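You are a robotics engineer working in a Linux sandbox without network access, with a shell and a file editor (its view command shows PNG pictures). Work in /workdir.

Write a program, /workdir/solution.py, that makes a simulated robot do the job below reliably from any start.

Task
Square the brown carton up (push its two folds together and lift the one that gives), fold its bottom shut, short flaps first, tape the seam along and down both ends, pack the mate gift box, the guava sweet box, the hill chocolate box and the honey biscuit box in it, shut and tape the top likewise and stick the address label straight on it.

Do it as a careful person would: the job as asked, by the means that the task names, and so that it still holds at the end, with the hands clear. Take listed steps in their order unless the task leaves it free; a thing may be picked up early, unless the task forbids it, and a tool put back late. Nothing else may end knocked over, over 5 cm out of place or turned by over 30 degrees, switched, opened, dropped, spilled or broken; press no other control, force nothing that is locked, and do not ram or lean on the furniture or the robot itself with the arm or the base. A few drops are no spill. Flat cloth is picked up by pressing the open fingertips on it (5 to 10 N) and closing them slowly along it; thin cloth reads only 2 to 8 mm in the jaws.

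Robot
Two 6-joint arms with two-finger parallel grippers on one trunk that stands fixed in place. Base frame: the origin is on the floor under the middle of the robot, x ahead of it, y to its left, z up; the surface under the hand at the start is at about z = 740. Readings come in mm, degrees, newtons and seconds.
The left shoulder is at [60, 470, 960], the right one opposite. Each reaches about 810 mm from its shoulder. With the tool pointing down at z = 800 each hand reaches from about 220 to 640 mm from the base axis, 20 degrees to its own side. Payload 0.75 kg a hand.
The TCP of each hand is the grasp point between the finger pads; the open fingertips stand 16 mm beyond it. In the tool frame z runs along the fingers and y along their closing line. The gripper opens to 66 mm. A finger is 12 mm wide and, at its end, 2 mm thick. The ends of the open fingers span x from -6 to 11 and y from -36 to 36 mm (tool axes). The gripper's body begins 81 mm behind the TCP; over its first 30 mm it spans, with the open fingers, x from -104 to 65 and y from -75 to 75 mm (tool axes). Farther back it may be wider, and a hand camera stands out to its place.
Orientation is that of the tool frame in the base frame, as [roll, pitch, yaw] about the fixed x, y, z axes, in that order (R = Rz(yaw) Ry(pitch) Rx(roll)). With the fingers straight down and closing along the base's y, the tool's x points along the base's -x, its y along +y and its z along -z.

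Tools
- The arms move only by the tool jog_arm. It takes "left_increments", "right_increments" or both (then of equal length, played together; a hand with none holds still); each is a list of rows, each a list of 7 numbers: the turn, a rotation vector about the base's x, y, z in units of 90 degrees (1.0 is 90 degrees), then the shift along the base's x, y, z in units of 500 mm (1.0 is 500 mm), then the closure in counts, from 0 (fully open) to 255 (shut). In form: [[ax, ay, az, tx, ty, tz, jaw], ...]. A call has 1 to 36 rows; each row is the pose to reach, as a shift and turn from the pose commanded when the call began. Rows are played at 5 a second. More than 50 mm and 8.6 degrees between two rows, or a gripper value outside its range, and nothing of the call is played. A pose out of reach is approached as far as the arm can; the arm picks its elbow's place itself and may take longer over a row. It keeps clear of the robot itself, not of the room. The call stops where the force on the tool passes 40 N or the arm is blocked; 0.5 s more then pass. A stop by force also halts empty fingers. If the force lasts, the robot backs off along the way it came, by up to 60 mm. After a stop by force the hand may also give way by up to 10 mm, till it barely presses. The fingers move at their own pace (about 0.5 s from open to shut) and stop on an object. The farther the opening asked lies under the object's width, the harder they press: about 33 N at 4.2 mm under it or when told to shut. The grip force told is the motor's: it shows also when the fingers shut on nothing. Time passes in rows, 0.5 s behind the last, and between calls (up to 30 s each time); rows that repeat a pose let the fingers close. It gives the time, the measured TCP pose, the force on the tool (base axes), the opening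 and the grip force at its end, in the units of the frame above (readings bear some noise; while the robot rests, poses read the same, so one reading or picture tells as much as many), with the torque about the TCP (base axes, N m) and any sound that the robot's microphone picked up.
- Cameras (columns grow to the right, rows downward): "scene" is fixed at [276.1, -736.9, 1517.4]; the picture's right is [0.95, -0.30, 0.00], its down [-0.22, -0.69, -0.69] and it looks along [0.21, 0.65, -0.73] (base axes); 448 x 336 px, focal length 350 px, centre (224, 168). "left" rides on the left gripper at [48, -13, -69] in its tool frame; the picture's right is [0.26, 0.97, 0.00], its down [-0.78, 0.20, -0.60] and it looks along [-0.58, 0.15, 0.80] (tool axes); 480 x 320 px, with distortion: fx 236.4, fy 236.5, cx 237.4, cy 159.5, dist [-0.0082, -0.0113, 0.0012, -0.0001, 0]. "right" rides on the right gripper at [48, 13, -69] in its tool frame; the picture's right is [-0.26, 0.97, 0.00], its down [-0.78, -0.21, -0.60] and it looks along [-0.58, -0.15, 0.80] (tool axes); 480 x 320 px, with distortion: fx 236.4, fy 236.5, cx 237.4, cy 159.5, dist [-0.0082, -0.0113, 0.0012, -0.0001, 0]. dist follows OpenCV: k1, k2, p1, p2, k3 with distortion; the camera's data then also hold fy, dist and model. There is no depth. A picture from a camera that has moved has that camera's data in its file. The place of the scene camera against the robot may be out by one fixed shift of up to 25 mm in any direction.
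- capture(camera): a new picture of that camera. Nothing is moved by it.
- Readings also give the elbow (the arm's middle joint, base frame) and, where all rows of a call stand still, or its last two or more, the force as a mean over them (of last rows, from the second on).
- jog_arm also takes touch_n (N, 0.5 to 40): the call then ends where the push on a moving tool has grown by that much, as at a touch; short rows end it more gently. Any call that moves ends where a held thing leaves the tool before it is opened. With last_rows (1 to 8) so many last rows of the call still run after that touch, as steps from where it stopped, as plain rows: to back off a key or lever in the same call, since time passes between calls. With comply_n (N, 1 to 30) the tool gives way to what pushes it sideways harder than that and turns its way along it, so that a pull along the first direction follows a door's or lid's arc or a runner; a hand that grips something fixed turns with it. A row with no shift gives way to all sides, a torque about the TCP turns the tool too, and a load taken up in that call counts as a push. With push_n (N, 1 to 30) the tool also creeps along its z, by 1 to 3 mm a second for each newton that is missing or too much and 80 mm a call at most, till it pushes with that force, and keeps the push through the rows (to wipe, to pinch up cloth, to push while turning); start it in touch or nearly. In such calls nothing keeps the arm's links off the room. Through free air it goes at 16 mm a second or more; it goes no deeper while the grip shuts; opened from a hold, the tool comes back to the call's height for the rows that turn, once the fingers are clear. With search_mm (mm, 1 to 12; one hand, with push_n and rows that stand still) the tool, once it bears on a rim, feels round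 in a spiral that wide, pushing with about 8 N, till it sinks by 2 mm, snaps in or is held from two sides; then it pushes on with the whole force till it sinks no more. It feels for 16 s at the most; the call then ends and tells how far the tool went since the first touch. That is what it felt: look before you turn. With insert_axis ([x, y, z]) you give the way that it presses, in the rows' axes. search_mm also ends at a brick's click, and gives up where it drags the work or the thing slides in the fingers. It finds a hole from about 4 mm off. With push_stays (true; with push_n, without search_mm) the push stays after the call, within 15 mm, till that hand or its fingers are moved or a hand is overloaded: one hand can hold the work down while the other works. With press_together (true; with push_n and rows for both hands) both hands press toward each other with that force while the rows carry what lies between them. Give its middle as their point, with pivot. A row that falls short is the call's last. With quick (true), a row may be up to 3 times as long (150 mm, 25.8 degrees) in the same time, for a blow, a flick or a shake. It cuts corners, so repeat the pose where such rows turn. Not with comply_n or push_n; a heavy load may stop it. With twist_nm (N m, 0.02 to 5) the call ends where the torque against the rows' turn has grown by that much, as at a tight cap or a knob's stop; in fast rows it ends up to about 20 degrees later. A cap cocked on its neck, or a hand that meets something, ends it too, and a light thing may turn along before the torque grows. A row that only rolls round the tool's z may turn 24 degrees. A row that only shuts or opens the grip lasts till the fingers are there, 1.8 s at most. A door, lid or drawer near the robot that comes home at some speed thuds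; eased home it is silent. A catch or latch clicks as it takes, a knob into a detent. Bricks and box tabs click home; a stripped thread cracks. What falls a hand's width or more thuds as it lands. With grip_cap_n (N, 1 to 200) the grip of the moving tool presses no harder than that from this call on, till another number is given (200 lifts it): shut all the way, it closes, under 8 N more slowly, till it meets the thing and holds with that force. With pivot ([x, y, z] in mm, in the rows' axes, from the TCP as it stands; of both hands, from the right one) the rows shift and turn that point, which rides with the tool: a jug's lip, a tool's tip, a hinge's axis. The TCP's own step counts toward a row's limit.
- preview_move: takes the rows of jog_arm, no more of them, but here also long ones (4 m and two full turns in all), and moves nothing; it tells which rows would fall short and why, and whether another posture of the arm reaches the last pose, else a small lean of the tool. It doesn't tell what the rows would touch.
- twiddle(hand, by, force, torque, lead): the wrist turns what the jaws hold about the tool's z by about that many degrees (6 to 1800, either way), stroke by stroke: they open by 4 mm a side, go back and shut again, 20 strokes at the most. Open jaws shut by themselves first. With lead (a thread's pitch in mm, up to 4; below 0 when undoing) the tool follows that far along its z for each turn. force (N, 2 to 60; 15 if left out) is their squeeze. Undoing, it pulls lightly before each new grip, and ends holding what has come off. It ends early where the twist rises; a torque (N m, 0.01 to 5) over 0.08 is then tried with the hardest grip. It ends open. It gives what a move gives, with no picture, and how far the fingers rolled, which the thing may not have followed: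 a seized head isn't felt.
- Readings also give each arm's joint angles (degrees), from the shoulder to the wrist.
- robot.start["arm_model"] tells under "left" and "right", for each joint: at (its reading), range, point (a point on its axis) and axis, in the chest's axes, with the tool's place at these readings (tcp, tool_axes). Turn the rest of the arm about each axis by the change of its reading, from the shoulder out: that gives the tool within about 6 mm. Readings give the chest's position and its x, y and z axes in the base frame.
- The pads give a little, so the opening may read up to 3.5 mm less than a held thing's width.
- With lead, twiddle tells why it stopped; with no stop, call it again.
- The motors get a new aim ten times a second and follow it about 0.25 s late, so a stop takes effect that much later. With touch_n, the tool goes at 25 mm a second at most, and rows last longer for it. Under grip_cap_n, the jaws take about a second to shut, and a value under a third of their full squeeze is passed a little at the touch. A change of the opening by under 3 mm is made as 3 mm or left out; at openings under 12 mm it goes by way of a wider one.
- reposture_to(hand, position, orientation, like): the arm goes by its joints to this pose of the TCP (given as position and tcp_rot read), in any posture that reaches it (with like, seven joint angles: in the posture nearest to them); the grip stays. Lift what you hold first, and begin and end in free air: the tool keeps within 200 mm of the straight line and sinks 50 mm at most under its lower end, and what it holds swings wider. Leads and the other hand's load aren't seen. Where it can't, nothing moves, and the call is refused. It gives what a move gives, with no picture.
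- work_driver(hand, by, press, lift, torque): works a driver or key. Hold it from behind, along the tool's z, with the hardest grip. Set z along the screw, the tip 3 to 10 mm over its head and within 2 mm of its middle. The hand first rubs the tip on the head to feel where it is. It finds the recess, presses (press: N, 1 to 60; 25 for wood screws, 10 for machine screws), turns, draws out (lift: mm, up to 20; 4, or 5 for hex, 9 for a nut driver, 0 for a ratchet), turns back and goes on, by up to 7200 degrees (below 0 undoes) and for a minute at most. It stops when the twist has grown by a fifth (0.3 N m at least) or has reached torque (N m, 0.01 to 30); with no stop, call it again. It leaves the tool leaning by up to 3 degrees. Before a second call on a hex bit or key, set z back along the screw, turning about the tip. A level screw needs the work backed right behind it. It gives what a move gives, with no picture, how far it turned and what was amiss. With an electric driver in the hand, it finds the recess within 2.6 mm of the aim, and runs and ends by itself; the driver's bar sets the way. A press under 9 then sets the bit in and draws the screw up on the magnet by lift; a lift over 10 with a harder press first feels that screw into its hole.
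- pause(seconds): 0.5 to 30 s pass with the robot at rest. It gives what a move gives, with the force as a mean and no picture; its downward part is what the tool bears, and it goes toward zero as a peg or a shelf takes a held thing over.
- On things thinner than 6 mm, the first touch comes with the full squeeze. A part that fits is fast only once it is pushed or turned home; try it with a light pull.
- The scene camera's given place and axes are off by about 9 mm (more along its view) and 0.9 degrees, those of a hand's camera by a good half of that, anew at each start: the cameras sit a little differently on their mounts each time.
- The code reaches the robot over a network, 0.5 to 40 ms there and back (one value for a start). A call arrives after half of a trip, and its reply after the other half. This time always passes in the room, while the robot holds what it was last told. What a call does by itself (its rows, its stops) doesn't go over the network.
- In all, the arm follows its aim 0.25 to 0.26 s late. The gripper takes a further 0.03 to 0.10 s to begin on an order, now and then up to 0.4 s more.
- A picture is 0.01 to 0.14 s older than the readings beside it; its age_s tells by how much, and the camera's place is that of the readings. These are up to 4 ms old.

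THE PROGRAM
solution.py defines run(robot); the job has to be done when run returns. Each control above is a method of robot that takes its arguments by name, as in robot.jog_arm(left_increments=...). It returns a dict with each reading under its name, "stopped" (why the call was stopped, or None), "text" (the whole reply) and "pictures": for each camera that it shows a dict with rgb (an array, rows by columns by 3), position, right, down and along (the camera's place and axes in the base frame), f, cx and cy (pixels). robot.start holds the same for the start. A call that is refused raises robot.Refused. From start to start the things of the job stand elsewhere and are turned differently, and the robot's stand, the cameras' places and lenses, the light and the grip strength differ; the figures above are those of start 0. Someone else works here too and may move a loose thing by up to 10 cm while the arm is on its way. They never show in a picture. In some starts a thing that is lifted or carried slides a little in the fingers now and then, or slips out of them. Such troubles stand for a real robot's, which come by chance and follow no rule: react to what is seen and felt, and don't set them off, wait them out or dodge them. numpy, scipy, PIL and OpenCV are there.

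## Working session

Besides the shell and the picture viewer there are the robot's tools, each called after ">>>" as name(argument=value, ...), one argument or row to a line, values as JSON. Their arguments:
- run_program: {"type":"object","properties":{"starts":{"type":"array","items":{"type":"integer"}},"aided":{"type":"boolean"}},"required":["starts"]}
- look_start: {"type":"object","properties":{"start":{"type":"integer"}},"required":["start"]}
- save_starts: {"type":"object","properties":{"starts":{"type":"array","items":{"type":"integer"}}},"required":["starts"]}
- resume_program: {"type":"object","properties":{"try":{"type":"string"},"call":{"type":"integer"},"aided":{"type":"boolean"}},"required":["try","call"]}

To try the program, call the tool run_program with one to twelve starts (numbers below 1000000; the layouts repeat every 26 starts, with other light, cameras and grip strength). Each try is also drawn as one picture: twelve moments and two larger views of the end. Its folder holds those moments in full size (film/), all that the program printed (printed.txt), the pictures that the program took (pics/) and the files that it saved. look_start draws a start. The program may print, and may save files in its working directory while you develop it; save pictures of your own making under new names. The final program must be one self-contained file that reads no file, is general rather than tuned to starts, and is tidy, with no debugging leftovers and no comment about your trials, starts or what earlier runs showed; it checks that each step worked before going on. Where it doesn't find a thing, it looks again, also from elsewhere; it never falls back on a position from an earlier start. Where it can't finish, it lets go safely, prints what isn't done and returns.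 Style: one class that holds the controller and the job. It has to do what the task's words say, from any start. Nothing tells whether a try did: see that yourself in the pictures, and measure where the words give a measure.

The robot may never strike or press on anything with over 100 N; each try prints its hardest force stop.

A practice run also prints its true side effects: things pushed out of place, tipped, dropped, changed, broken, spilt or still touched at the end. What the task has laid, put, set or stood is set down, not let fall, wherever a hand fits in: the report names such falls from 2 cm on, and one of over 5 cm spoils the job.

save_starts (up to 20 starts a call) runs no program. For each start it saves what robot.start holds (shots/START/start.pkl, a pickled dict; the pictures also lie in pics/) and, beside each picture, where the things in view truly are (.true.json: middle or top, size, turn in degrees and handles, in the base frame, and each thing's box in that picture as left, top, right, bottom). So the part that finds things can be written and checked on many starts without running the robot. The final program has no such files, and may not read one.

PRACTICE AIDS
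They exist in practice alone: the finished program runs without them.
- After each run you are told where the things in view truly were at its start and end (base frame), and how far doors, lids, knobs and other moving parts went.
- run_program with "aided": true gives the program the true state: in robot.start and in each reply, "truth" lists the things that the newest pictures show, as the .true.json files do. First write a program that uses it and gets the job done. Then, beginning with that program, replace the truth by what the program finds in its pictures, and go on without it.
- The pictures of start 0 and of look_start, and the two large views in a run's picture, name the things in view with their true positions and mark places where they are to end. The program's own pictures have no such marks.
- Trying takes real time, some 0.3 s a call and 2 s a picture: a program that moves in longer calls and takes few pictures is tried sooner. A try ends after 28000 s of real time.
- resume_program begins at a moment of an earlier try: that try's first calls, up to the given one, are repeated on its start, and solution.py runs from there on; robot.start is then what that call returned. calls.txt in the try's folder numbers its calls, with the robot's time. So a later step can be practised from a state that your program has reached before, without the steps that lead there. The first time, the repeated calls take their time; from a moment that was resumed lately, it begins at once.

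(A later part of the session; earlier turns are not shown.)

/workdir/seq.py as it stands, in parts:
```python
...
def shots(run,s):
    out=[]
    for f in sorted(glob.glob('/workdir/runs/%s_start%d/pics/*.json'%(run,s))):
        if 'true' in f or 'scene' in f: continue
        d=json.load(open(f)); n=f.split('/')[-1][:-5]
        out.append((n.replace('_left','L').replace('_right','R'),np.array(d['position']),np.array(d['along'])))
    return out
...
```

```bash
cd /workdir && cat src/e_open.py src/f_flaps.py
```

```text
    # Opening the carton

    def overview(self):
        self.travel({h: [self.resting(h)] for h in HANDS})
        views = [self.look(h) for h in HANDS]
        self.see_boxes(views[:1])
        return views

    def find_card(self, views, shape, guesses, strides, spread):
        """Fits a model of the carton; looks again from higher up if the views do not bear it out."""
        for rise in (0, 50, 95):
            if rise:
                self.travel({h: [shifted(self.resting(h), vec(-.3, -SIDE[h] * .5, 1) * rise)] for h in HANDS})
                views = [self.look(h) for h in HANDS]
            best = None, .5
            for guess, share in itertools.product(guesses, (1, 0)):
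                start = self.cover(views, lambda v: shape(*v), guess, np.multiply(strides, share))
                values, _, agree = self.fit(views, lambda v: [('card', shape(*v))], start, spread, (10, 6, 4) if share else (24, 14, 8, 4))
                best = max(best, (values, agree), key=lambda fit: fit[1])
                if agree > .7:
                    break
            if best[0] is not None:
                return best[0]
        raise RuntimeError('the carton is not to be seen as it should be')

    def see_flat(self, views):
        """Finds the carton that lies flat or, after a try that failed, ajar."""
        if self.ajar:
            *place, self.ajar = self.find_card(views, tube_shape, [(*self.flat, self.ajar)], (8, 8, 2, 4), (30, 30, 10, 10))
        else:
            *place, _ = self.find_card(views, flat_shape, [(*self.flat, 0)], (8, 8, 2, 0), (30, 30, 10, 10))
        self.flat = vec(*place)

    def see_tube(self, views, guesses):
        self.tube = self.find_card(views, tube_shape, guesses, (8, 8, 2, 4), (30, 30, 10, 20))
        corners = tube_shape(*self.tube).reshape(-1, 3)
        self.obstacles['carton'] = block((*corners.mean(0)[:2], TABLE), self.tube[2],
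                                         (np.ptp(corners @ heading(self.tube[2])), 275, np.ptp(corners[:, 2])))

    def at_fold(self, hand, point, yaw, opening=OPEN, lean=17):
        """A hand that leans away from the flat carton, with its lower fingertip at a point."""
        out = heading(yaw) * SIDE[hand]
        return tips_at(point, leaning(-heading(yaw + 90), (out, lean)), opening, -SIDE[hand])

    def at_folds(self, x, y, yaw, heights=(TABLE, TABLE)):
        """Both hands with a fingertip just outside a fold."""
        return {LEFT: self.at_fold(LEFT, vec(x, y, heights[0]) - 14 * heading(yaw), yaw, 0, 42),
                RIGHT: self.at_fold(RIGHT, vec(x, y, heights[1]) + 424 * heading(yaw), yaw)}

    def flat_cost(self, x, y, yaw):
        """How ill a place of the flat carton suits the work on it."""
        fold, u, w = vec(x, y, TABLE + 5), heading(yaw), heading(yaw + 90)
        rim = np.array([fold + u * a + w * b + Z * max(z, -a) for a in range(-75, 421, 25) for b in range(-138, 139, 46) for z in (0, 70)])
        blocks = self.blocks('table', 'carton', *BOXES)
        gaps = [clearance(rim, blocks) - 14] + [clearance(self.body(*hand), blocks) - 8 for hand in self.at_folds(x, y, yaw).items()]
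        gaps += [x - 355, 435 - x, y + 112, 3 * (8 - abs(yaw + 90))]
        return (abs(x - 395) + abs(y + 10) + abs(yaw + 90)) / 10 - 4 * sum(min(0, gap) for gap in gaps)

    def flat_spot(self, yaw):
        return vec(*min(itertools.product(range(360, 500, 7), range(-105, 56, 10), [yaw]), key=lambda s: self.flat_cost(*s)))

    def on_flat(self, hand, place, distance, lean):
        """Shut fingers on the flat carton, at a distance from its left fold, leaning toward their shoulder."""
        point = vec(*place[:2], TABLE + 12) + heading(place[2]) * distance
        return tips_at(point, leaning(-X, (unit((SHOULDER[hand] - point) * (1, 1, 0)), lean)), 0)

    def drag_flat(self, holds, spot):
        """Slides the flat carton with a press that goes by each arm's reach, as it is stiffer near its shoulder."""
        def pose(hand, share, shift):
            return shifted(self.on_flat(hand, self.flat + (spot - self.flat) * share, *holds[hand]), shift)

        rise = 60 + 2 * HALF_WIDTH * sin(self.ajar)
        self.travel({LEFT: [self.resting(LEFT)]} | {h: [pose(h, 0, rise * Z)] for h in holds})
        self.move({h: [pose(h, 0, 5 * Z)] for h in holds}, step=20, hold=1)
        self.feel_down(holds)
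        depth = {h: np.interp(norm((self.tips(h) - SHOULDER[h])[:2]), (290, 420, 700), (2.3, 6.2, 10.3)) for h in holds}
        press = {h: vec(-6, 0, self.tips(h)[2] - TABLE - 12 - depth[h]) for h in holds}
        self.move({h: [pose(h, k, press[h]) for k in (0, .35, .7, 1.06)] for h in holds}, step=18, swing=4, hold=1)
        self.move({h: [shifted(self.pose(h), rise * Z, 0)] for h in holds})
        self.flat = spot

    def place_flat(self):
        """Brings the flat carton to where both hands reach its folds freely; only two hands can turn it."""
        for attempt in range(8):
            self.see_flat(self.overview())
            spot = self.flat_spot(-90)
            lean = next((a for a in range(10, 45, 3) if all(leeway(LEFT, shifted(self.on_flat(LEFT, place, 45, a), up * Z)) > 3
                                                            for place in (self.flat, spot) for up in (0, 70))), None)
            spot = spot if lean else self.flat_spot(self.flat[2])
            in_place = (self.flat_cost(*self.flat) < self.flat_cost(*spot) + 12 + 6 * attempt
                        or norm((spot - self.flat) * (1, 1, 3)) < 14 + 4 * attempt)
            self.keep_free = self.body(LEFT, self.at_folds(*(self.flat if in_place else spot))[LEFT])
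            if self.make_room():
                continue
            if in_place:
                return
            self.drag_flat({LEFT: (45, lean), RIGHT: (245, 10)} if lean else {RIGHT: (205, 0)}, spot)

    def pinch_folds(self, lift):
        """Sets a fingertip of each hand against a fold. Returns the carton's right foot, or None if that fails.

        The folds only give if they are pushed on the line between the two sheets, `lift` over the table."""
        def poses(*heights):
            return {h: [self.at_folds(*self.flat, z)[h] for z in heights] for h in HANDS}

        self.travel(poses((TABLE + 75,) * 2))
        before = self.flat
        self.see_flat([self.look(h) for h in HANDS])
        u = heading(self.flat[2])
        if abs((self.flat - before)[:2] @ u[:2]) > 11 or norm(self.flat - before) > 35:
            return None
        self.move(poses((TABLE + 22,) * 2, (TABLE + 4,) * 2), step=18)
        self.feel_down(HANDS)
        floor = vec(*(self.tips(h, -SIDE[h])[2] for h in HANDS))
        if floor.max() < TABLE + 20:
            self.move(poses(floor + (-4, lift)))
            self.settle([RIGHT], 1.5, 3)
            for push in (40, 10, 8, 8):
                self.go(RIGHT, shifted(self.goal[RIGHT], -push * u), step=10)
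                if self.lag(RIGHT) @ -u > 12:
                    return vec(*self.tips(RIGHT, -1)[:2], floor[1] + 4) - 2 * HALF_WIDTH * u
        self.move({h: [shifted(self.pose(h), 70 * Z)] for h in HANDS})
        return None

    def on_wall(self, foot, *arc, opening=OPEN, on_top=False):
        """The right hand round the carton's right foot, through (angle, push, press, lean).

        Its outer fingertip follows the fold; with `on_top`, its inner one follows the upper wall."""
        u = heading(self.flat[2])
        foot = foot + on_top * (4 * Z - 46 * u)
        return [tips_at(foot + 2 * HALF_WIDTH * (u * cos(angle) + Z * sin(angle)) - push * u - press * Z,
                        leaning(np.cross(u, Z), (u, lean)), opening, 1 if on_top else -1) for angle, push, press, lean in arc]

    def swing_wall(self, foot, *arc, opening=OPEN, on_top=False, **options):
        return self.go(RIGHT, *self.on_wall(foot, *arc, opening=opening, on_top=on_top), **options)

    def raise_fold(self, foot):
        """Lifts the right fold, pushes till it gives and takes the walls upright. Returns the right foot, or None."""
        u, stop, span = heading(self.flat[2]), self.tips(LEFT), norm(self.tips(RIGHT, -1) - self.tips(LEFT))
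        self.swing_wall(foot, (2, 16, 0, 17), (9, 18, 0, 17), step=8)
        for push in (36, 48):
            stopped = self.swing_wall(foot, *((a, p, 0, 17) for a, p in ((9, push), (9, push), (10, push), (19, 30), (29, 22))), step=8, hold=1)
            if norm(self.tips(RIGHT, -1) - self.tips(LEFT)) < span - 7 and self.lag(RIGHT) @ -u > 5:
                self.swing_wall(foot, *((a, 10 - a / 10, 3, 17) for a in (36, 46, 56, 66, 76, 85)), opening=46, step=14)
                if norm(self.lag(RIGHT)) < 30:
                    return foot + ((self.tips(LEFT) - stop) @ u) * u
                break
            if stopped or self.lag(RIGHT) @ -u < 5:
                break
        self.swing_wall(foot, (28, -8, 0, 17), (2, -26, 0, 17), (2, -40, -80, 17), step=20)
        self.go(LEFT, shifted(self.goal[LEFT], 70 * Z - 30 * u))
        return None

    def raise_again(self):
        """Takes the walls of a carton that stands ajar upright, against the left hand. Returns the right foot."""
        u = heading(self.flat[2])
        foot = vec(*self.flat[:2], TABLE + 3) + 2 * HALF_LENGTH * u
        over, down = (self.at_folds(*self.flat, (z, z))[LEFT] for z in (TABLE + 75, TABLE + 6))
        self.travel({LEFT: [over], RIGHT: self.on_wall(foot, (self.ajar, -24, -60, 17))})
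        self.move({LEFT: [down], RIGHT: self.on_wall(foot, (self.ajar, -24, 10, 17))}, step=18)
        self.feel_down([LEFT])
        foot += ((self.tips(LEFT) - foot) @ u + 2 * HALF_LENGTH + 3) * u
        self.swing_wall(foot, *((a, 4, 10, 17) for a in np.linspace(self.ajar, 85, 7)), step=12)
        self.swing_wall(foot, (85, 4, 10, 17), opening=46)
        return foot

    def bend_walls(self, foot):
        """Takes the upright walls well over, as they spring back.

        First the inner fingertip holds the upper wall, so that the outer one can get behind the right wall.
        Its press also keeps the carton from sliding once the left hand has made way."""
        u = heading(self.flat[2])
        self.swing_wall(foot, (86, 2, 5, 8), (87, 2, 12, 1), (88, 2, 17, -6), opening=46, on_top=True, step=10, hold=1)
        press = 17 + np.clip(13 + self.lag(RIGHT)[2], -5, 7)
        self.swing_wall(foot, (89, 2, press, -4), (91, 2, press, 6), (94, 2, press, 18), on_top=True, step=10)
        self.go(LEFT, shifted(self.goal[LEFT], 60 * Z - 45 * u), shifted(self.goal[LEFT], 190 * Z - 150 * u), step=40)
        self.swing_wall(foot, *((a, 4, press - up, 18) for a, up in ((101, 0), (110, 3), (119, 6), (127, 8), (135, 9), (135, 9))), on_top=True, step=15)
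        self.obstacles['carton'] = block((*(foot - 90 * u)[:2], TABLE), self.flat[2], (320, 275, 172))
        self.swing_wall(foot, *((a, 0, press - up, 18) for a, up in ((122, 13), (108, 15), (94, 17), (80, 21), (68, 39), (68, 99))), on_top=True, step=20)

    def square_up(self):
        for lift in (10, 8, 12, 10, 7, 10):
            self.place_flat()
            foot = self.raise_again() if self.ajar else self.pinch_folds(lift)
            foot = foot if foot is None or self.ajar else self.raise_fold(foot)
            if foot is None:
                continue
            self.bend_walls(foot)
            left_foot = foot - 2 * HALF_LENGTH * heading(self.flat[2])
            self.see_tube(self.overview(), [(*left_foot[:2], self.flat[2], angle) for angle in (70, 35, 3)])
            if self.tube[3] > 55:
                return
            del self.obstacles['carton']
            self.flat, self.ajar = self.tube[:3], self.tube[3] * (self.tube[3] > 10)
        raise RuntimeError('the carton does not open')

    def hanging(self, hinge, yaw, tip, opening=0):
        """The right hand on the long flap by which the opened carton is tipped upright."""
        axis, side, out = (turn(Z * yaw) @ turn(Y * tip)).T
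        way = axis * cos(20) + side * sin(20)
        return hinge - 64 * axis - 10 * side, axes(way, np.cross(way, out)), opening

    def stand_up(self):
        """Takes the opened carton by its upper bottom flap and stands it bottom up."""
        for _ in range(3):
            x, y, yaw, angle = self.tube
            u, yaw = heading(yaw), yaw + 90
            wall = 2 * HALF_WIDTH * (u * cos(angle) + Z * sin(angle))
            hinge = vec(x, y, TABLE + 3) + HALF_LENGTH * u + wall - WALL / 2 * heading(yaw)
            self.travel({RIGHT: [backed(self.hanging(hinge + up * Z, yaw, 12, OPEN), 52) for up in (110, -12)]}, step=60)
            self.go(RIGHT, self.hanging(hinge - 6 * Z, yaw, 7, OPEN), step=20)
            self.go(RIGHT, self.hanging(hinge - 2 * Z, yaw, 4), hold=4)
            if self.holds(RIGHT, 4, 2.2):
                break
            self.go(RIGHT, *(backed(self.hanging(hinge + up * Z, yaw, 12, OPEN), 52) for up in (-12, 110)))
            self.see_tube(self.overview(), [self.tube])
        else:
            raise RuntimeError('the flap is not to be gripped')
        to_middle = HALF_WIDTH * vec(-sin(angle), cos(angle), 0)
        start, end = vec(440, -135, 990) + to_middle, vec(*BOTTOM_SPOT[:2], 975)
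        way = [self.hanging(vec(x, hinge[1] + (-135 - hinge[1]) * tip / 90, z), yaw * (1 - tip / 90), tip)
               for x, z, tip in ((hinge[0] - 5, 960, 10), (365, 1000, 35), (400, 1000, 65), (440, 990, 90))]
        for share in np.linspace(.125, 1, 8):
            yaw = (BOTTOM_SPOT[2] - 180) * share
            way.append(self.hanging(start + (end - start) * share - turn(Z * yaw) @ to_middle, yaw, 90))
        self.go(RIGHT, *way, shifted(way[-1], -30 * Z), step=24, swing=7.5, hold=3)
        self.settle([RIGHT], tries=1)
        self.go(RIGHT, shifted(way[-1], -51 * Z), step=8, hold=1)
        self.grip([RIGHT], 40)
        self.go(RIGHT, backed(self.goal[RIGHT], 70))
        self.note_carton(TABLE + 2 * FLAP + WALL - 86, (*BOTTOM_SPOT, angle - 90, 0, 0, 0, 0))
        self.see_carton(self.overview())

    # The flaps

    def note_carton(self, rim, values):
        """`values` are those of carton_shape: place, shear and the flaps' angles."""
        self.carton = SimpleNamespace(rim=rim, place=vec(*values[:3]), shear=values[3], flaps=vec(*values[4:]))
        size = 2 * HALF_WIDTH + 6, 2 * HALF_LENGTH + 6 + 2 * HALF_WIDTH * abs(sin(values[3])), rim - TABLE + FLAP * cos(min(values[4:]))
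        self.obstacles['carton'] = block((*values[:2], TABLE), values[2], size)

    def see_carton(self, views, *flaps):
        """Finds the standing carton, with its flaps near one of the given sets of angles, or as they were."""
        c = self.carton
        guesses = [(*c.place, c.shear, *angles) for angles in flaps or [c.flaps]]
        self.note_carton(c.rim, self.find_card(views, lambda *v: carton_shape(c.rim, *v), guesses,
                                               (8, 8, 2, 0, 0, 0, 0, 0), (30, 30, 10, 8, 8, 8, 8, 8)))

    def frame(self, place=None):
        """The middle of the carton's rim, and its axes along and across."""
        x, y, yaw = self.carton.place if place is None else place
        return vec(x, y, self.carton.rim), heading(yaw + 90), heading(yaw)

    def spot_near(self, spot):
        """A place for the standing carton, drawn back from `spot` as far as the label's feeder demands."""
        def cost(place):
            points = np.array([turn(Z * place[2]) @ vec(a, b, 0) for a in np.linspace(-89, 89, 9) for b in np.linspace(-124, 124, 11)])
            gap = clearance(points + (*place[:2], TABLE + LABEL_HEIGHT), self.blocks('table', 'carton', *BOXES))
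            return norm(place - spot) + 4 * max(0, 18 - gap)

        return min((vec(*spot) - (x, y, 0) for x in (0, 7, 14, 21) for y in (0, 10, 20)), key=cost)

    def push_back(self, spot):
        """If the standing carton has been shoved aside or turned, both hands bring it back in line with a spot."""
        c, along = self.carton, heading(spot[2] + 90)
        end, height = spot + along * ((c.place - spot) @ along), c.rim - 19
        if norm((end - c.place) * (1, 1, 2.5)) > 22:
            self.travel(self.at_walls((c.place, height + 40, 0, 32), gap=45))
            self.move(self.at_walls((c.place, height, 0, 32), gap=16), step=25)
            self.move(self.at_walls((c.place, height, 0, 32), (end, height, 0, 32), squeeze=2), step=12, swing=4, hold=1)
            self.move(self.at_walls((end, height, 0, 32), (end, height + 60, 0, 34), gap=45))
            self.note_carton(c.rim, (*end, c.shear, *c.flaps))
            self.see_carton(self.overview())

    def on_flap(self, hinge, out, angle, radius, tool, opening):
        """The outer fingertip on a flap that is folded in by an angle."""
        point = hinge + radius * (Z * cos(angle) - out * sin(angle)) + 2 * (out * cos(angle) + Z * sin(angle))
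        return tips_at(point, tool, opening, np.sign(tool[:, 1] @ out))

    def on_short_flap(self, hand, angle, opening, place=None, shear=0, lean=17, radius=None):
        """The left hand works the near short flap and the right hand the far one."""
        middle, along, across = self.frame(place)
        end, across = -SIDE[hand], turn(Z * shear) @ across
        out = end * np.cross(Z, across)
        tool = leaning(end * across, (end * across, lean - min(angle, 84) / 12), (out, min(angle / 2, 45)))
        hinge = middle + end * HALF_LENGTH * along - 4 * Z - 12 * across
        return self.on_flap(hinge, out, angle, radius or 66 - min(angle, 100) / 10, tool, opening)

    def fold_short_flaps(self, spot):
        """Squares the carton by its short flaps and folds them in; the hands stay on them."""
        for _ in range(3):
            c = self.carton
            pinch = {h: next(p for p in (self.on_short_flap(h, 0, 4, None, c.shear, lean) for lean in range(17, 42, 3))
                             if leeway(h, backed(p, 45)) > 3) for h in HANDS}
            self.travel({h: [backed(pinch[h], 48, OPEN)] for h in HANDS})
            self.move({h: [shifted(pinch[h], 0, OPEN)] for h in HANDS}, step=20)
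            self.grip(HANDS, 0)
            if all(self.holds(h, 4, 2.2) for h in HANDS):
                break
            self.move({h: [shifted(pinch[h], 0, OPEN), backed(pinch[h], 48, OPEN)] for h in HANDS})
            self.see_carton(self.overview())
        else:
            raise RuntimeError('the short flaps are not to be gripped')
        self.move({h: [shifted(self.on_short_flap(h, 0, 4, c.place + (spot - c.place) * k, c.shear + (2 - c.shear) * k), 0, 0)
                       for k in (.25, .5, .75, 1)] for h in HANDS}, step=15, swing=4, hold=1)
        self.note_carton(c.rim, (*spot, 0, 0, 0, 0, 0))
        self.wipe_short_flaps(0)
        self.carton.place += self.frame()[1] * c.shear / 4  # it creeps as the flaps take its shear out

    def wipe_short_flaps(self, start):
        wipe = (8, 12), (16, 18), (24, 24), (34, 30), (46, 36), (60, 40), (75, 36), (90, 28), (100, 20)
        if not self.follow({h: [self.on_short_flap(h, *w) for w in wipe if w[0] > start] for h in HANDS}):
            raise RuntimeError('the short flaps do not fold')

    def wedged(self, distance, up, lean, opening):
        """The right hand over the seam, by its far fingertip."""
        middle, along, across = self.frame()
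        tool = leaning(-across, (-across, 13), (-along, lean))
        return tips_at(middle + distance * along + up * Z, tool, opening, np.sign(tool[:, 1] @ -along))

    def on_long_flap(self, hand, *way):
        """The side of the shut fingers on a long flap's edge, through (angle, press).

        A push on the flap's face would slide the carton. The left hand works the back flap."""
        middle, along, across = self.frame()
        out, (distance, slant), poses = -SIDE[hand] * across, {LEFT: (95, 27), RIGHT: (-10, 0)}[hand], []
        for angle, press in way:
            angle = max(angle, self.carton.flaps[2 + HANDS.index(hand)])
            tool = leaning(out, (out, np.interp(angle, (20, 90), (83, 55))), (along, slant))
            edge = middle + distance * along + (HALF_WIDTH + 1 - FLAP * sin(angle)) * out + FLAP * cos(angle) * Z
            poses.append((edge - press * Z - tool @ vec(12, 0, 1), tool, 0))
        return poses

    def trap_short_flaps(self):
        """Holds both short flaps down with the outsides of the right fingers until the back flap lies over them.

        Returns False if the back flap meets a short one that has sprung up, or if the fingers slip off its edge."""
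        self.drop_lead(*HANDS)
        wedge = (-62, -14, 38, 20), (-48, -16, 26, 24), (-34, -21, 16, 40), (-28, -27, 7, OPEN)
        self.move({LEFT: [self.on_short_flap(LEFT, 104, 0, radius=r) for r in (50, 46, 46, 46)],
                   RIGHT: [self.wedged(*a) for a in wedge]}, step=12)
        self.settle([RIGHT], tries=1)
        self.go(LEFT, shifted(self.on_short_flap(LEFT, 80, 0, radius=46), 40 * Z + 25 * self.frame()[1]),
                *self.on_long_flap(LEFT, (50, -75), (0, -22)), swing=8)
        for way in ((0, 22), (15, 22), (30, 20), (45, 17)), ((57, 15),):
            if self.go(LEFT, *self.on_long_flap(LEFT, *way), step=10) or self.lag(LEFT)[2] < -34 or self.lag(LEFT) @ self.frame()[2] < -8:
                self.move({LEFT: self.on_long_flap(LEFT, (30, -40)), RIGHT: [self.wedged(-20, 110, 0, 20)]}, step=20)
                return False
        self.go(RIGHT, self.wedged(-20, -27, 3, 40), self.wedged(-10, 70, 0, 20), *self.on_long_flap(RIGHT, (45, -70), (0, -22)), swing=8)
        return True

    def fold_long_flaps(self, spot):
        """Creases each long flap flat; they spring half way back, and keep the short ones down."""
        begin = (0, -10), (0, 5), (0, 22), (10, 22), (20, 22), (30, 20), (45, 17)
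        finish = (70, 14), (82, 14), (92, 18), (92, 18), (72, 0), (52, -8), (45, -45)
        standing = HANDS
        for attempt in range(4):
            if len(standing) == 2 and attempt:
                self.travel({h: [shifted(self.on_short_flap(h, 30, 24, lean=24), 32 * Z)] for h in HANDS})
                self.wipe_short_flaps(20)
            if len(standing) == 1:
                hand, = standing
                self.travel({hand: self.on_long_flap(hand, (0, -45))})
                self.go(hand, *self.on_long_flap(hand, *begin, (57, 15), *finish), step=12)
            elif self.trap_short_flaps():
                self.move({LEFT: self.on_long_flap(LEFT, *finish), RIGHT: self.on_long_flap(RIGHT, *begin)}, step=12)
                self.go(RIGHT, *self.on_long_flap(RIGHT, (57, 15), *finish), step=12)
            self.carton.shear = 0
            self.see_carton(self.overview(), (88, 88, 50, 50), (55, 55, 0, 0), (88, 88, 50, 0), (88, 88, 0, 50))
            self.push_back(spot)
            standing = [hand for hand, angle in zip(HANDS, self.carton.flaps[2:]) if angle < 30]
            if not standing:
                return
        raise RuntimeError('the long flaps do not fold')
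```

```bash
cd /workdir && cat src/h_pack.py src/i_label.py; cat seq.py mont.py
```

```text
    # Turning the carton over and packing it

    def at_walls(self, *way, gap=0, squeeze=0):
        """Both hands' fingertips at the long walls, through (place, height, roll, lean)."""
        ways = {h: [] for h in HANDS}
        for hand, ((x, y, yaw), z, roll, lean) in itertools.product(HANDS, way):
            out, up = -SIDE[hand] * heading(yaw), turn(heading(yaw) * roll) @ Z
            point = vec(x, y, z) + (HALF_WIDTH + 3 + 6 * abs(sin(lean)) + gap) * out
            ways[hand].append(pressing(hand, tips_at(point, axes(-out * cos(lean) - up * sin(lean), up), OPEN), -squeeze * out))
        return ways

    def carry(self, *way):
        """Squeezes the carton between both hands, takes it along a way and lets go.

        The fingertips only hold while they stand square to the walls."""
        self.move(self.at_walls(way[0], gap=16), step=25)
        self.move(self.at_walls(way[0], squeeze=3), step=12)
        for stage in way:
            stop = self.move(self.at_walls(stage, squeeze=17), step=15, swing=7)
            if stop or norm(self.tips(LEFT) - self.tips(RIGHT)) < 2 * HALF_WIDTH - 15:
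                raise RuntimeError('the carton has slipped')
        self.move(self.at_walls(way[-1], gap=16), step=12)

    def turn_over(self):
        """Rolls the carton onto its end and on onto its taped bottom."""
        if self.make_room():
            self.see_carton(self.overview())

        def spot(place, ahead):
            return place + vec(*heading(place[2] - 90)[:2], 0) * ahead

        start, end = self.carton.place, vec(*TURN_SPOT)
        turned = spot(vec(*start[:2], end[2]), -20)
        self.travel(self.at_walls((spot(start, -20), 945, 0, 30), gap=45))
        self.carry((spot(start, -20), 908, 0, 30), (turned, 908, 0, 30), (turned, 905, 0, 4), (spot(end, -20), 905, 0, 4))
        self.carry((spot(end, 20), 905, 0, 4), (spot(end, 20), 935, 0, 2), (spot(end, 45), 972, -30, 0),
                   (spot(end, 15), 968, -60, 0), (end, 930, -90, 0), (end, 882, -90, 0))
        place = self.spot_near(PACK_SPOT)
        start, end = spot(end, 54), spot(place, -14)
        landing = vec(end[0], *TURN_SPOT[1:])
        self.carry((start, 884, -90, 0), (start, 915, -100, 0), (start, 925, -135, 0), (landing, 890, -180, -4),
                   (landing, 842, -180, -8), (landing, 822, -180, -20), (landing, 824, -180, -30), (end, 824, -180, -30))
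        self.move(self.at_walls((end, 900, -180, -34), gap=70))
        self.note_carton(TABLE + WALL + 3, (*place, 0, 0, 0, 0, 0))
        self.see_carton(self.overview())

    def in_carton(self, name, end, height, tilt=0):
        """The left hand with a box whose underside is at a height over its stack's place."""
        middle, along, _ = self.frame()
        distance, lean, offset = STACKS[name]
        box = box_at(self.boxes[name].size, *(middle + distance * along)[:2], yaw_of(along), height)
        position, tool, _ = self.box_grip(box, 1, lean, offset)
        return position, turn(along * tilt) @ tool, 0

    def pack_box(self, name):
        """Tries to set a box on its stack in the carton; returns whether it lies there."""
        ends = self.packing_ends(name, self.boxes[name])
        if not ends:
            if not (self.park(name, False) or self.drag_box(name)):
                raise RuntimeError(f'the {name} is out of reach')
            return False
        end = min(ends, key=lambda e: abs(wrap(yaw_of(heading(self.boxes[name].yaw) * e) - 175)))
        if not self.take_box(LEFT, name, end, *STACKS[name][1:]):
            return False
        height = TABLE + 7 + sum(self.boxes[n].size[2] for n in self.packed if STACKS[n] == STACKS[name])
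        over = self.carton.rim + FLAP + 20
        tilt = next((a for a in (0, 6, 12) if leeway(LEFT, self.in_carton(name, 1, over, a)) > 4), 18)
        if not self.carried(LEFT, name, self.travel({LEFT: [raised(self.goal[LEFT]), self.in_carton(name, 1, over, tilt)]}, step=55, swing=14)):
            return False
        self.go(LEFT, self.in_carton(name, 1, over - 70, tilt / 2), self.in_carton(name, 1, over - 110), step=22)
        self.settle([LEFT])
        self.go(LEFT, self.in_carton(name, 1, height - 3), step=14, hold=1)
        if self.lag(LEFT)[2] < -20:
            raise RuntimeError(f'the {name} does not go into the carton')
        self.put_box(LEFT)
        self.go(LEFT, *(shifted(self.in_carton(name, 1, z, a), 0, OPEN) for z, a in ((over - 110, 0), (over - 70, tilt / 2), (over, tilt))))
        return True

    def pack(self):
        for name in BOXES:
            if not any(self.pack_box(name) for _ in range(6)):
                raise RuntimeError(f'the {name} is not to be packed')
            self.packed.append(name)
        self.see_carton(self.overview())

    # The label

    def at_label(self, middle, yaw, slant, opening, back=0):
        """The left jaws on the free end of a level label, which they come at from the side by `slant`."""
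        way = heading(yaw - slant)
        point = middle - 45 * heading(yaw) + 18 * heading(yaw + 90) - back * way
        return tips_at(point, axes(way * cos(20) - Z * sin(20), np.cross(way, Z)), opening)

    def on_top(self, distance, up, opening):
        """The right fingertips on the label."""
        middle, along, across = self.frame()
        return tips_at(middle + distance * along + 40 * across + (up + 2) * Z, leaning(-Z, (-across, 29)), opening)

    def take_label(self):
        """Peels the label off its feeder; returns the slant at which it is held."""
        self.search(LEFT, 'label', self.seek_label, vec(600, 100, TABLE) if self.label is None else self.label)
        middle, yaw = vec(*self.label[:2], TABLE + LABEL_HEIGHT), self.label[2]
        slant = next((a for a in (55, 62, 70, 78) if leeway(LEFT, self.at_label(middle, yaw, a, 0), True) > 6), 55)
        self.repose(LEFT, self.at_label(middle + 60 * Z, yaw, slant, 32, 70), True)
        self.go(LEFT, self.at_label(middle, yaw, slant, 32, 45))
        self.settle([LEFT], 1.5)
        for _ in range(3):
            self.go(LEFT, self.at_label(middle, yaw, slant, 32), step=12)
            self.settle([LEFT], 1.5, 1)
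            self.grip([LEFT], 0)
            if self.read(LEFT)[2] < 2.5:
                break
            self.grip([LEFT], 32)  # the jaws have caught the feeder's lip as well
            middle = middle - 4 * heading(yaw)
        self.go(LEFT, *(self.at_label(middle - back * heading(yaw) + up * Z, yaw, slant, 0)
                        for back, up in ((10, 20), (20, 50), (40, 90), (80, 160))), step=12)
        return slant

    def see_label(self, views, middle, yaw, droop):
        """How far the label's middle and yaw are from those given; None if it is not seen near them."""
        guess = vec(*(middle - LABEL[0] / 2 * heading(yaw)), yaw, droop)
        values, _, agree = self.fit(views, lambda v: [('white', label_shape(*v))], guess, (15, 15, 2, 10, 1 + droop / 5), (16, 10, 6, 4))
        shift = values[:3] + LABEL[0] / 2 * heading(values[3]) - middle
        return (shift * (1, 1, 0), values[3] - yaw) if agree > .35 else None

    def stick_label(self):
        """Lays the label on the back flap, its hanging end first, and smooths it down by spreading the right fingers."""
        def over(distance, up, opening=0, back=0):
            return self.at_label(spot + distance * along + up * Z, yaw, slant, opening, back)

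        middle, along, across = self.frame()
        spot, yaw = middle + 42 * across + 2 * Z, yaw_of(-along)
        for _ in range(3):
            slant = self.take_label()
            self.move({LEFT: [over(-12, 150), over(-12, 95)],
                       RIGHT: [self.resting(RIGHT), watching(RIGHT, middle - 110 * across + 330 * Z, spot + 60 * Z)]})
            self.settle([LEFT], 1.5)
            if miss := self.see_label([self.look(RIGHT)], spot - 12 * along + 95 * Z, yaw, 58):
                break
            self.go(LEFT, over(-12, 150, OPEN, 60))
        else:
            raise RuntimeError('the label does not come off its feeder')
        spot, yaw = spot - miss[0] * (norm(miss[0]) > 7), yaw - miss[1] * (abs(miss[1]) > 3)
        self.go(LEFT, over(-10, 45), over(0, 12), step=9)
        self.travel({RIGHT: [self.on_top(-24, 70, 4)]})
        self.go(RIGHT, self.on_top(-24, 20, 4), self.on_top(-24, -5, 4), step=14)
        self.go(RIGHT, self.on_top(-24, -5, 60), hold=2)
        self.go(LEFT, over(0, 12, 14), over(0, 12, 14, 40), step=8)
        self.go(LEFT, over(0, 70, 14, 110))
        self.go(RIGHT, self.on_top(-24, 45, 60), hold=1)
        self.go(RIGHT, self.on_top(22, 45, 4), self.on_top(22, 20, 4), self.on_top(22, -5, 4), step=14, hold=1)
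        self.go(RIGHT, self.on_top(22, -5, 60), hold=2)
        self.go(RIGHT, self.on_top(22, 80, 60))
        self.repose(LEFT, self.resting(LEFT), False)
        views = self.overview()
        self.see_carton(views)
        middle, along, across = self.frame()
        miss = self.see_label(views, middle + 42 * across + 2 * Z, yaw_of(-along), 0)
        if not miss or abs(miss[1]) > 8:
            raise RuntimeError('the label does not lie straight on the carton')
import sys,glob,json,os,numpy as np
# seq.py RUN starts...: sorts the program's pictures by camera pose and makes montages of the tape, packing and end views
def shots(run,s):
    out=[]
    for f in sorted(glob.glob('/workdir/runs/%s_start%d/pics/*.json'%(run,s))):
        if 'true' in f or 'scene' in f: continue
        d=json.load(open(f)); n=f.split('/')[-1][:-5]
        out.append((n.replace('_left','L').replace('_right','R'),np.array(d['position']),np.array(d['along'])))
    return out
if __name__=='__main__':
    run=sys.argv[1]; M={k:[] for k in ('bot','top','pack','end')}
    for s in map(int,sys.argv[2:]):
        S=shots(run,s); t=[]; last={}
        for i,(n,p,a) in enumerate(S):
            k=''
            if n[-1]=='L' and p[0]<290 and a@(.55,-.74,-.38)>.985: k='bot' if p[2]>1070 else 'top'; last[k]=n
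            elif n[-1]=='L' and p[0]<250 and a@(.84,-.48,-.25)>.985:
                k='s' if p[2]>1070 else 'S'
                if k=='S' and 'pack' not in last:
                    o=[m for m,q,b in S[:i] if m[-1]=='L' and b@(.36,-.75,-.55)>.985]; last['pack']=o[-2]
            if i>12: t.append(n+(':'+k if k else ''))
        last['end']=S[-1][0]
        for k,n in last.items(): M[k].append('%s_%d:%s'%(run,s,n))
        print(s,' '.join(x if ':' in x else x[-1] for x in t))
    for k,v in M.items(): os.system('OUT=view/%s.png python mont.py 4 .7 %s'%(k,' '.join(v)))
import sys,cv2,numpy as np,glob,os
# usage: mont.py cols scale run_start:name ...
cols=int(sys.argv[1]); sc=float(sys.argv[2]); ims=[]
for a in sys.argv[3:]:
    r,n=a.split(':'); run,st=r.split('_')
    n=n.replace('L','_left').replace('R','_right') if n[0].isdigit() else n
    f=glob.glob('/workdir/runs/%s_start%s/%s%s.png'%(run,st,'pics/' if n[0].isdigit() else '',n))[0]
    i=cv2.imread(f); i=cv2.resize(i,None,fx=sc,fy=sc,interpolation=cv2.INTER_CUBIC if sc>1 else cv2.INTER_AREA)
    cv2.putText(i,st+' '+f.split('/')[-1][:-4],(3,14),cv2.FONT_HERSHEY_SIMPLEX,0.5,(0,255,255),1); ims.append(i)
h=max(i.shape[0] for i in ims); w=max(i.shape[1] for i in ims)
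M=np.zeros(((len(ims)+cols-1)//cols*h,cols*w,3),np.uint8)
for k,i in enumerate(ims):
    r,c=divmod(k,cols); M[r*h:r*h+i.shape[0],c*w:c*w+i.shape[1]]=i
cv2.imwrite(os.environ.get('OUT','view/a.png'),M)
```

```bash
cd /workdir && cp job.py job_126.py && cp -r src src_126 && cp job.py solution.py && python -c "import solution"
```

```text
(no output)
```

>>> run_program(
  starts=[95,96,97,98],
)

```text
start 95: the program ran to its end; ended at 530 s after 329 calls; force stops 0; side effects: none; picture: runs/126_start95/film.png
truly, at the start (base frame, mm): brown carton middle [370.0, -215.0, 742.0], turned -90.0 degrees; mate gift box middle [280.0, -25.0, 760.0], turned 0.0 degrees; brown carton inside top [325.0, -215.0, 828.0], turned -90.0 degrees; guava sweet box middle [278.0, 112.0, 757.0], turned -129.0 degrees; hill chocolate box middle [422.0, 80.0, 753.0], turned 162.0 degrees; honey biscuit box middle [446.0, 164.0, 760.0], turned 9.0 degrees; address label middle [540.0, 30.0, 815.0], turned -90.0 degrees; brown carton front top flap middle [464.0, -215.0, 742.0], turned to 0.0 degrees (shut 90.0, open 0.0); brown carton left top flap middle [460.0, -180.0, 749.0], turned to 0.0 degrees (shut 90.0, open 0.0); brown carton left wall middle [370.0, -180.0, 749.0], turned to 2.0 degrees (shut 90.0, open 0.0); brown carton back top flap middle [464.0, -385.0, 752.0], turned to 0.0 degrees (shut 90.0, open 0.0); brown carton back wall middle [370.0, -385.0, 752.0], turned to 178.0 degrees (shut 90.0, open 0.0); brown carton left bottom flap middle [280.0, -180.0, 749.0], turned to 0.0 degrees (shut 90.0, open 0.0); brown carton front bottom flap middle [276.0, -215.0, 742.0], turned to 0.0 degrees (shut 90.0, open 0.0); brown carton back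 bottom flap middle [276.0, -385.0, 752.0], turned to 0.0 degrees (shut 90.0, open 0.0); label feeder middle [566.0, 30.0, 777.0], turned -90.0 degrees
truly, at the end (base frame, mm): brown carton middle [435.0, -24.0, 792.0], turned -23.0 degrees; address label middle [426.0, -58.0, 845.0], turned -114.0 degrees; brown carton back top flap middle [389.0, -146.0, 843.0], turned to 90.2 degrees (shut 90.0, open 0.0); brown carton back wall middle [372.0, -186.0, 792.0], turned to 92.1 degrees (shut 90.0, open 0.0); brown carton right top flap middle [476.0, -137.0, 839.0], turned to 90.0 degrees (shut 90.0, open 0.0); brown carton left top flap middle [332.0, -73.0, 839.0], turned to 90.0 degrees (shut 90.0, open 0.0); brown carton front top flap middle [418.0, -64.0, 843.0], turned to 90.2 degrees (shut 90.0, open 0.0); brown carton left wall middle [292.0, -57.0, 792.0], turned to 87.9 degrees (shut 90.0, open 0.0); brown carton right wall middle [516.0, -153.0, 792.0], turned to 87.9 degrees (shut 90.0, open 0.0); label feeder middle [554.0, 35.0, 777.0], turned -93.0 degrees
truly, parts that move: brown carton front top flap turns from 90 (shut) to 0 (open) degrees: 0 at the start, 0 to 90.3 on the way, 90.2 at the end; brown carton left top flap turns from 90 (shut) to 0 (open) degrees: 0 at the start, -0.6 to 100.5 on the way, 90 at the end; brown carton left wall turns from 90 (shut) to 0 (open) degrees: 2 at the start, 2 to 135 on the way, 87.9 at the end; brown carton back top flap turns from 90 (shut) to 0 (open) degrees: 0 at the start, -2.5 to 90.3 on the way, 90.2 at the end; brown carton back wall turns from 90 (shut) to 0 (open) degrees: 178 at the start, 45 to 178 on the way, 92.1 at the end; brown carton left bottom flap turns from 90 (shut) to 0 (open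) degrees: 0 at the start, -0.8 to 100.8 on the way, 89.7 at the end; brown carton front bottom flap turns from 90 (shut) to 0 (open) degrees: 0 at the start, -4.7 to 90.3 on the way, 90 at the end; brown carton back bottom flap turns from 90 (shut) to 0 (open) degrees: 0 at the start, -4.6 to 90.3 on the way, 90 at the end
The carton is packed, taped and labelled.

start 96: the program ran to its end; ended at 545 s after 338 calls; force stops 0; side effects: none; picture: runs/126_start96/film.png
truly, at the start (base frame, mm): brown carton middle [370.0, -165.0, 742.0], turned -90.0 degrees; mate gift box middle [280.0, 25.0, 760.0], turned 0.0 degrees; guava sweet box middle [318.0, 157.0, 757.0], turned 76.0 degrees; hill chocolate box middle [415.0, 25.0, 753.0], turned 0.0 degrees; honey biscuit box middle [438.0, 138.0, 760.0], turned -57.0 degrees; address label middle [540.0, 80.0, 815.0], turned -90.0 degrees; brown carton back top flap middle [464.0, -335.0, 752.0], turned to 0.0 degrees (shut 90.0, open 0.0); brown carton back wall middle [370.0, -335.0, 752.0], turned to 178.0 degrees (shut 90.0, open 0.0); brown carton front top flap middle [464.0, -165.0, 742.0], turned to 0.0 degrees (shut 90.0, open 0.0); brown carton left top flap middle [460.0, -130.0, 749.0], turned to 0.0 degrees (shut 90.0, open 0.0); brown carton back bottom flap middle [276.0, -335.0, 752.0], turned to 0.0 degrees (shut 90.0, open 0.0); brown carton left wall middle [370.0, -130.0, 749.0], turned to 2.0 degrees (shut 90.0, open 0.0); brown carton front bottom flap middle [276.0, -165.0, 742.0], turned to 0.0 degrees (shut 90.0, open 0.0); brown carton left bottom flap middle [280.0, -130.0, 749.0], turned to 0.0 degrees (shut 90.0, open 0.0); leaflet middle [749.0, -300.0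, 873.0], turned -90.0 degrees; label feeder middle [566.0, 80.0, 777.0], turned -90.0 degrees
truly, at the end (base frame, mm): brown carton middle [444.0, -9.0, 792.0], turned -22.0 degrees; address label middle [430.0, -47.0, 845.0], turned -111.0 degrees; brown carton back top flap middle [398.0, -131.0, 843.0], turned to 90.2 degrees (shut 90.0, open 0.0); brown carton back wall middle [382.0, -171.0, 792.0], turned to 91.0 degrees (shut 90.0, open 0.0); brown carton left top flap middle [341.0, -60.0, 839.0], turned to 90.0 degrees (shut 90.0, open 0.0); brown carton front top flap middle [428.0, -49.0, 843.0], turned to 90.3 degrees (shut 90.0, open 0.0); brown carton right top flap middle [486.0, -120.0, 839.0], turned to 90.0 degrees (shut 90.0, open 0.0); brown carton left wall middle [300.0, -45.0, 792.0], turned to 89.0 degrees (shut 90.0, open 0.0); brown carton right wall middle [526.0, -135.0, 792.0], turned to 89.0 degrees (shut 90.0, open 0.0); label feeder middle [566.0, 80.0, 777.0], turned -90.0 degrees; red tape gun middle [402.0, -608.0, 769.0], turned 8.0 degrees
truly, parts that move: brown carton back top flap turns from 90 (shut) to 0 (open) degrees: 0 at the start, -1.1 to 90.3 on the way, 90.2 at the end; brown carton back wall turns from 90 (shut) to 0 (open) degrees: 178 at the start, 45 to 178 on the way, 91 at the end; brown carton front top flap turns from 90 (shut) to 0 (open) degrees: 0 at the start, -0.9 to 90.3 on the way, 90.3 at the end; brown carton left top flap turns from 90 (shut) to 0 (open) degrees: 0 at the start, 0 to 100.8 on the way, 90 at the end; brown carton back bottom flap turns from 90 (shut) to 0 (open) degrees: 0 at the start, -4.6 to 90.3 on the way, 90 at the end; brown carton left wall turns from 90 (shut) to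 0 (open) degrees: 2 at the start, 2 to 135 on the way, 89 at the end; brown carton front bottom flap turns from 90 (shut) to 0 (open) degrees: 0 at the start, -4.3 to 90.3 on the way, 90 at the end; brown carton left bottom flap turns from 90 (shut) to 0 (open) degrees: 0 at the start, -1.8 to 103.2 on the way, 89.7 at the end
The carton is packed, taped and labelled.

start 97: the program ran to its end; ended at 731 s after 458 calls; force stops 0; side effects: none; picture: runs/126_start97/film.png
truly, at the start (base frame, mm): brown carton middle [408.0, -221.0, 742.0], turned -66.0 degrees; mate gift box middle [266.0, 100.0, 760.0], turned 93.0 degrees; brown carton inside top [367.0, -240.0, 828.0], turned -66.0 degrees; guava sweet box middle [317.0, -18.0, 757.0], turned 32.0 degrees; hill chocolate box middle [373.0, 202.0, 753.0], turned 66.0 degrees; honey biscuit box middle [446.0, -3.0, 760.0], turned -9.0 degrees; address label middle [594.0, -27.0, 815.0], turned -120.0 degrees; brown carton back bottom flap middle [392.0, -415.0, 752.0], turned to 0.0 degrees (shut 90.0, open 0.0); brown carton back wall middle [478.0, -376.0, 752.0], turned to 178.0 degrees (shut 90.0, open 0.0); brown carton front bottom flap middle [323.0, -260.0, 742.0], turned to 0.0 degrees (shut 90.0, open 0.0); brown carton left bottom flap middle [312.0, -226.0, 749.0], turned to 0.0 degrees (shut 90.0, open 0.0); brown carton left wall middle [394.0, -189.0, 749.0], turned to 2.0 degrees (shut 90.0, open 0.0); brown carton back top flap middle [563.0, -337.0, 752.0], turned to 0.0 degrees (shut 90.0, open 0.0); brown carton front top flap middle [494.0, -183.0, 742.0], turned to 0.0 degrees (shut 90.0, open 0.0); brown carton left top flap middle [476.0, -152.0, 749.0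], turned to 0.0 degrees (shut 90.0, open 0.0); red tape gun middle [467.0, -589.0, 769.0], turned 25.0 degrees
truly, at the end (base frame, mm): brown carton middle [397.0, -2.0, 792.0], turned -21.0 degrees; address label middle [384.0, -36.0, 845.0], turned -111.0 degrees; brown carton back top flap middle [357.0, -126.0, 843.0], turned to 90.2 degrees (shut 90.0, open 0.0); brown carton back wall middle [342.0, -167.0, 792.0], turned to 92.2 degrees (shut 90.0, open 0.0); brown carton right top flap middle [442.0, -113.0, 839.0], turned to 90.0 degrees (shut 90.0, open 0.0); brown carton front top flap middle [382.0, -42.0, 843.0], turned to 90.3 degrees (shut 90.0, open 0.0); brown carton left top flap middle [296.0, -55.0, 839.0], turned to 90.0 degrees (shut 90.0, open 0.0); brown carton right wall middle [483.0, -127.0, 792.0], turned to 87.8 degrees (shut 90.0, open 0.0); brown carton left wall middle [255.0, -42.0, 792.0], turned to 87.8 degrees (shut 90.0, open 0.0)
truly, parts that move: brown carton back bottom flap turns from 90 (shut) to 0 (open) degrees: 0 at the start, -2.6 to 90 on the way, 90 at the end; brown carton back wall turns from 90 (shut) to 0 (open) degrees: 178 at the start, 45 to 178 on the way, 92.2 at the end; brown carton front bottom flap turns from 90 (shut) to 0 (open) degrees: 0 at the start, -2.6 to 90.3 on the way, 90 at the end; brown carton left bottom flap turns from 90 (shut) to 0 (open) degrees: 0 at the start, 0 to 102.2 on the way, 89.7 at the end; brown carton left wall turns from 90 (shut) to 0 (open) degrees: 2 at the start, 2 to 135 on the way, 87.8 at the end; brown carton back top flap turns from 90 (shut) to 0 (open) degrees: 0 at the start, -1.3 to 90.3 on the way, 90.2 at the end; brown carton front top flap turns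 from 90 (shut) to 0 (open) degrees: 0 at the start, -0.5 to 90.3 on the way, 90.3 at the end; brown carton left top flap turns from 90 (shut) to 0 (open) degrees: 0 at the start, 0 to 100 on the way, 90 at the end
The carton is packed, taped and labelled.

start 98: the program ran to its end; ended at 559 s after 337 calls; force stops 0; side effects: none; picture: runs/126_start98/film.png
truly, at the start (base frame, mm): mate gift box middle [349.0, 78.0, 760.0], turned 10.0 degrees; brown carton inside top [385.0, -126.0, 828.0], turned -112.0 degrees; guava sweet box middle [326.0, 238.0, 757.0], turned -137.0 degrees; hill chocolate box middle [516.0, 47.0, 753.0], turned 19.0 degrees; honey biscuit box middle [458.0, 236.0, 760.0], turned -9.0 degrees; address label middle [629.0, 136.0, 815.0], turned -98.0 degrees; brown carton front bottom flap middle [339.0, -107.0, 742.0], turned to 0.0 degrees (shut 90.0, open 0.0); brown carton left bottom flap middle [356.0, -76.0, 749.0], turned to 0.0 degrees (shut 90.0, open 0.0); brown carton back bottom flap middle [276.0, -265.0, 752.0], turned to 0.0 degrees (shut 90.0, open 0.0); brown carton left wall middle [439.0, -110.0, 749.0], turned to 2.0 degrees (shut 90.0, open 0.0); brown carton back wall middle [363.0, -300.0, 752.0], turned to 178.0 degrees (shut 90.0, open 0.0); brown carton right bottom flap middle [267.0, -299.0, 745.0], turned to -0.0 degrees (shut 90.0, open 0.0); brown carton right wall middle [350.0, -333.0, 745.0], turned to 2.0 degrees (shut 90.0, open 0.0); brown carton left top flap middle [523.0, -143.0, 749.0], turned to 0.0 degrees (shut 90.0, open 0.0); brown carton front top flap middle [513.0, -177.0, 742.0], turned to 0.0 degrees (shut 90.0, open 0.0); brown carton back top flap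 middle [450.0, -335.0, 752.0], turned to 0.0 degrees (shut 90.0, open 0.0)
truly, at the end (base frame, mm): brown carton middle [428.0, -7.0, 792.0], turned -21.0 degrees; address label middle [420.0, -39.0, 845.0], turned -112.0 degrees; brown carton back top flap middle [385.0, -130.0, 843.0], turned to 90.2 degrees (shut 90.0, open 0.0); brown carton back wall middle [370.0, -171.0, 792.0], turned to 91.8 degrees (shut 90.0, open 0.0); brown carton right top flap middle [472.0, -118.0, 839.0], turned to 89.9 degrees (shut 90.0, open 0.0); brown carton front top flap middle [412.0, -47.0, 843.0], turned to 90.2 degrees (shut 90.0, open 0.0); brown carton left top flap middle [326.0, -59.0, 839.0], turned to 89.9 degrees (shut 90.0, open 0.0); brown carton left wall middle [285.0, -45.0, 792.0], turned to 88.2 degrees (shut 90.0, open 0.0); brown carton right wall middle [512.0, -133.0, 792.0], turned to 88.2 degrees (shut 90.0, open 0.0); red tape gun middle [478.0, -506.0, 769.0], turned 6.0 degrees
truly, parts that move: brown carton front bottom flap turns from 90 (shut) to 0 (open) degrees: 0 at the start, -3.4 to 90.3 on the way, 90 at the end; brown carton left bottom flap turns from 90 (shut) to 0 (open) degrees: 0 at the start, -0.3 to 98.9 on the way, 89.7 at the end; brown carton back bottom flap turns from 90 (shut) to 0 (open) degrees: 0 at the start, -3.3 to 90.3 on the way, 90 at the end; brown carton left wall turns from 90 (shut) to 0 (open) degrees: 2 at the start, 2 to 135 on the way, 88.2 at the end; brown carton back wall turns from 90 (shut) to 0 (open) degrees: 178 at the start, 45 to 178 on the way, 91.8 at the end; brown carton right bottom flap turns from 90 (shut) to 0 (open) degrees: -0 at the start, -0.1 to 109.7 on the way, 89.7 at the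 end; brown carton right wall turns from 90 (shut) to 0 (open) degrees: 2 at the start, 2 to 135 on the way, 88.2 at the end; brown carton left top flap turns from 90 (shut) to 0 (open) degrees: 0 at the start, 0 to 101.7 on the way, 89.9 at the end
The carton is packed, taped and labelled.
```

```bash
cd /workdir && python - <<'E'
from seq import shots
import numpy as np
np.set_printoptions(precision=2,suppress=True)
for n,p,a in shots('126',95):
    if n[-1]=='R' and int(n[:-1])>100: print(n,p.round(),a)
E
python seq.py 126 95 96 97 98
```

```text
122R [ 303. -399. 1179.] [ 0.38  0.67 -0.64]
124R [ 346. -703.  990.] [-0.02  0.18 -0.98]
170R [ 303. -398. 1178.] [ 0.39  0.67 -0.63]
172R [ 504. -352. 1054.] [ 0.06  0.94 -0.34]
208R [ 300. -399. 1179.] [ 0.39  0.67 -0.64]
266R [ 300. -400. 1183.] [ 0.4   0.66 -0.63]
291R [ 302. -398. 1180.] [ 0.39  0.67 -0.64]
293R [ 342. -705.  992.] [-0.02  0.18 -0.98]
336R [ 302. -398. 1179.] [ 0.39  0.67 -0.63]
338R [ 522. -360.  972.] [ 0.05  0.94 -0.35]
357R [ 354. -201. 1171.] [ 0.45  0.48 -0.75]
372R [ 302. -398. 1179.] [ 0.38  0.67 -0.64]
95 L L L R L R L R L R L R R 134L:s 145L:s 160L:bot L R R L R L L L L L R L R R 303L:S 313L:S 327L:top L R R L R L R
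96 L L L R L R L R L R L R L R R 145L:s 156L:s 159L:s 175L:bot L R R L R L L L L L R L R R 316L:S 326L:S 340L:top L R R L R L R
97 L L L L L L L L L L L R L R L L R L R L R L R L R R 207L:s 218L:s 221L:s 238L:bot L R R L R L L L L L L L R L R R 384L:S 393L:S 396L:S 400L:S L R R 441L:S 451L:S 454L:S 468L:top L R R L R L R
98 L L R L R L R L R L R L R R R 144L:s 155L:s 169L:bot L R R L R L L L L L L L R L R R 317L:S 326L:S 340L:top L R R L R L R
```

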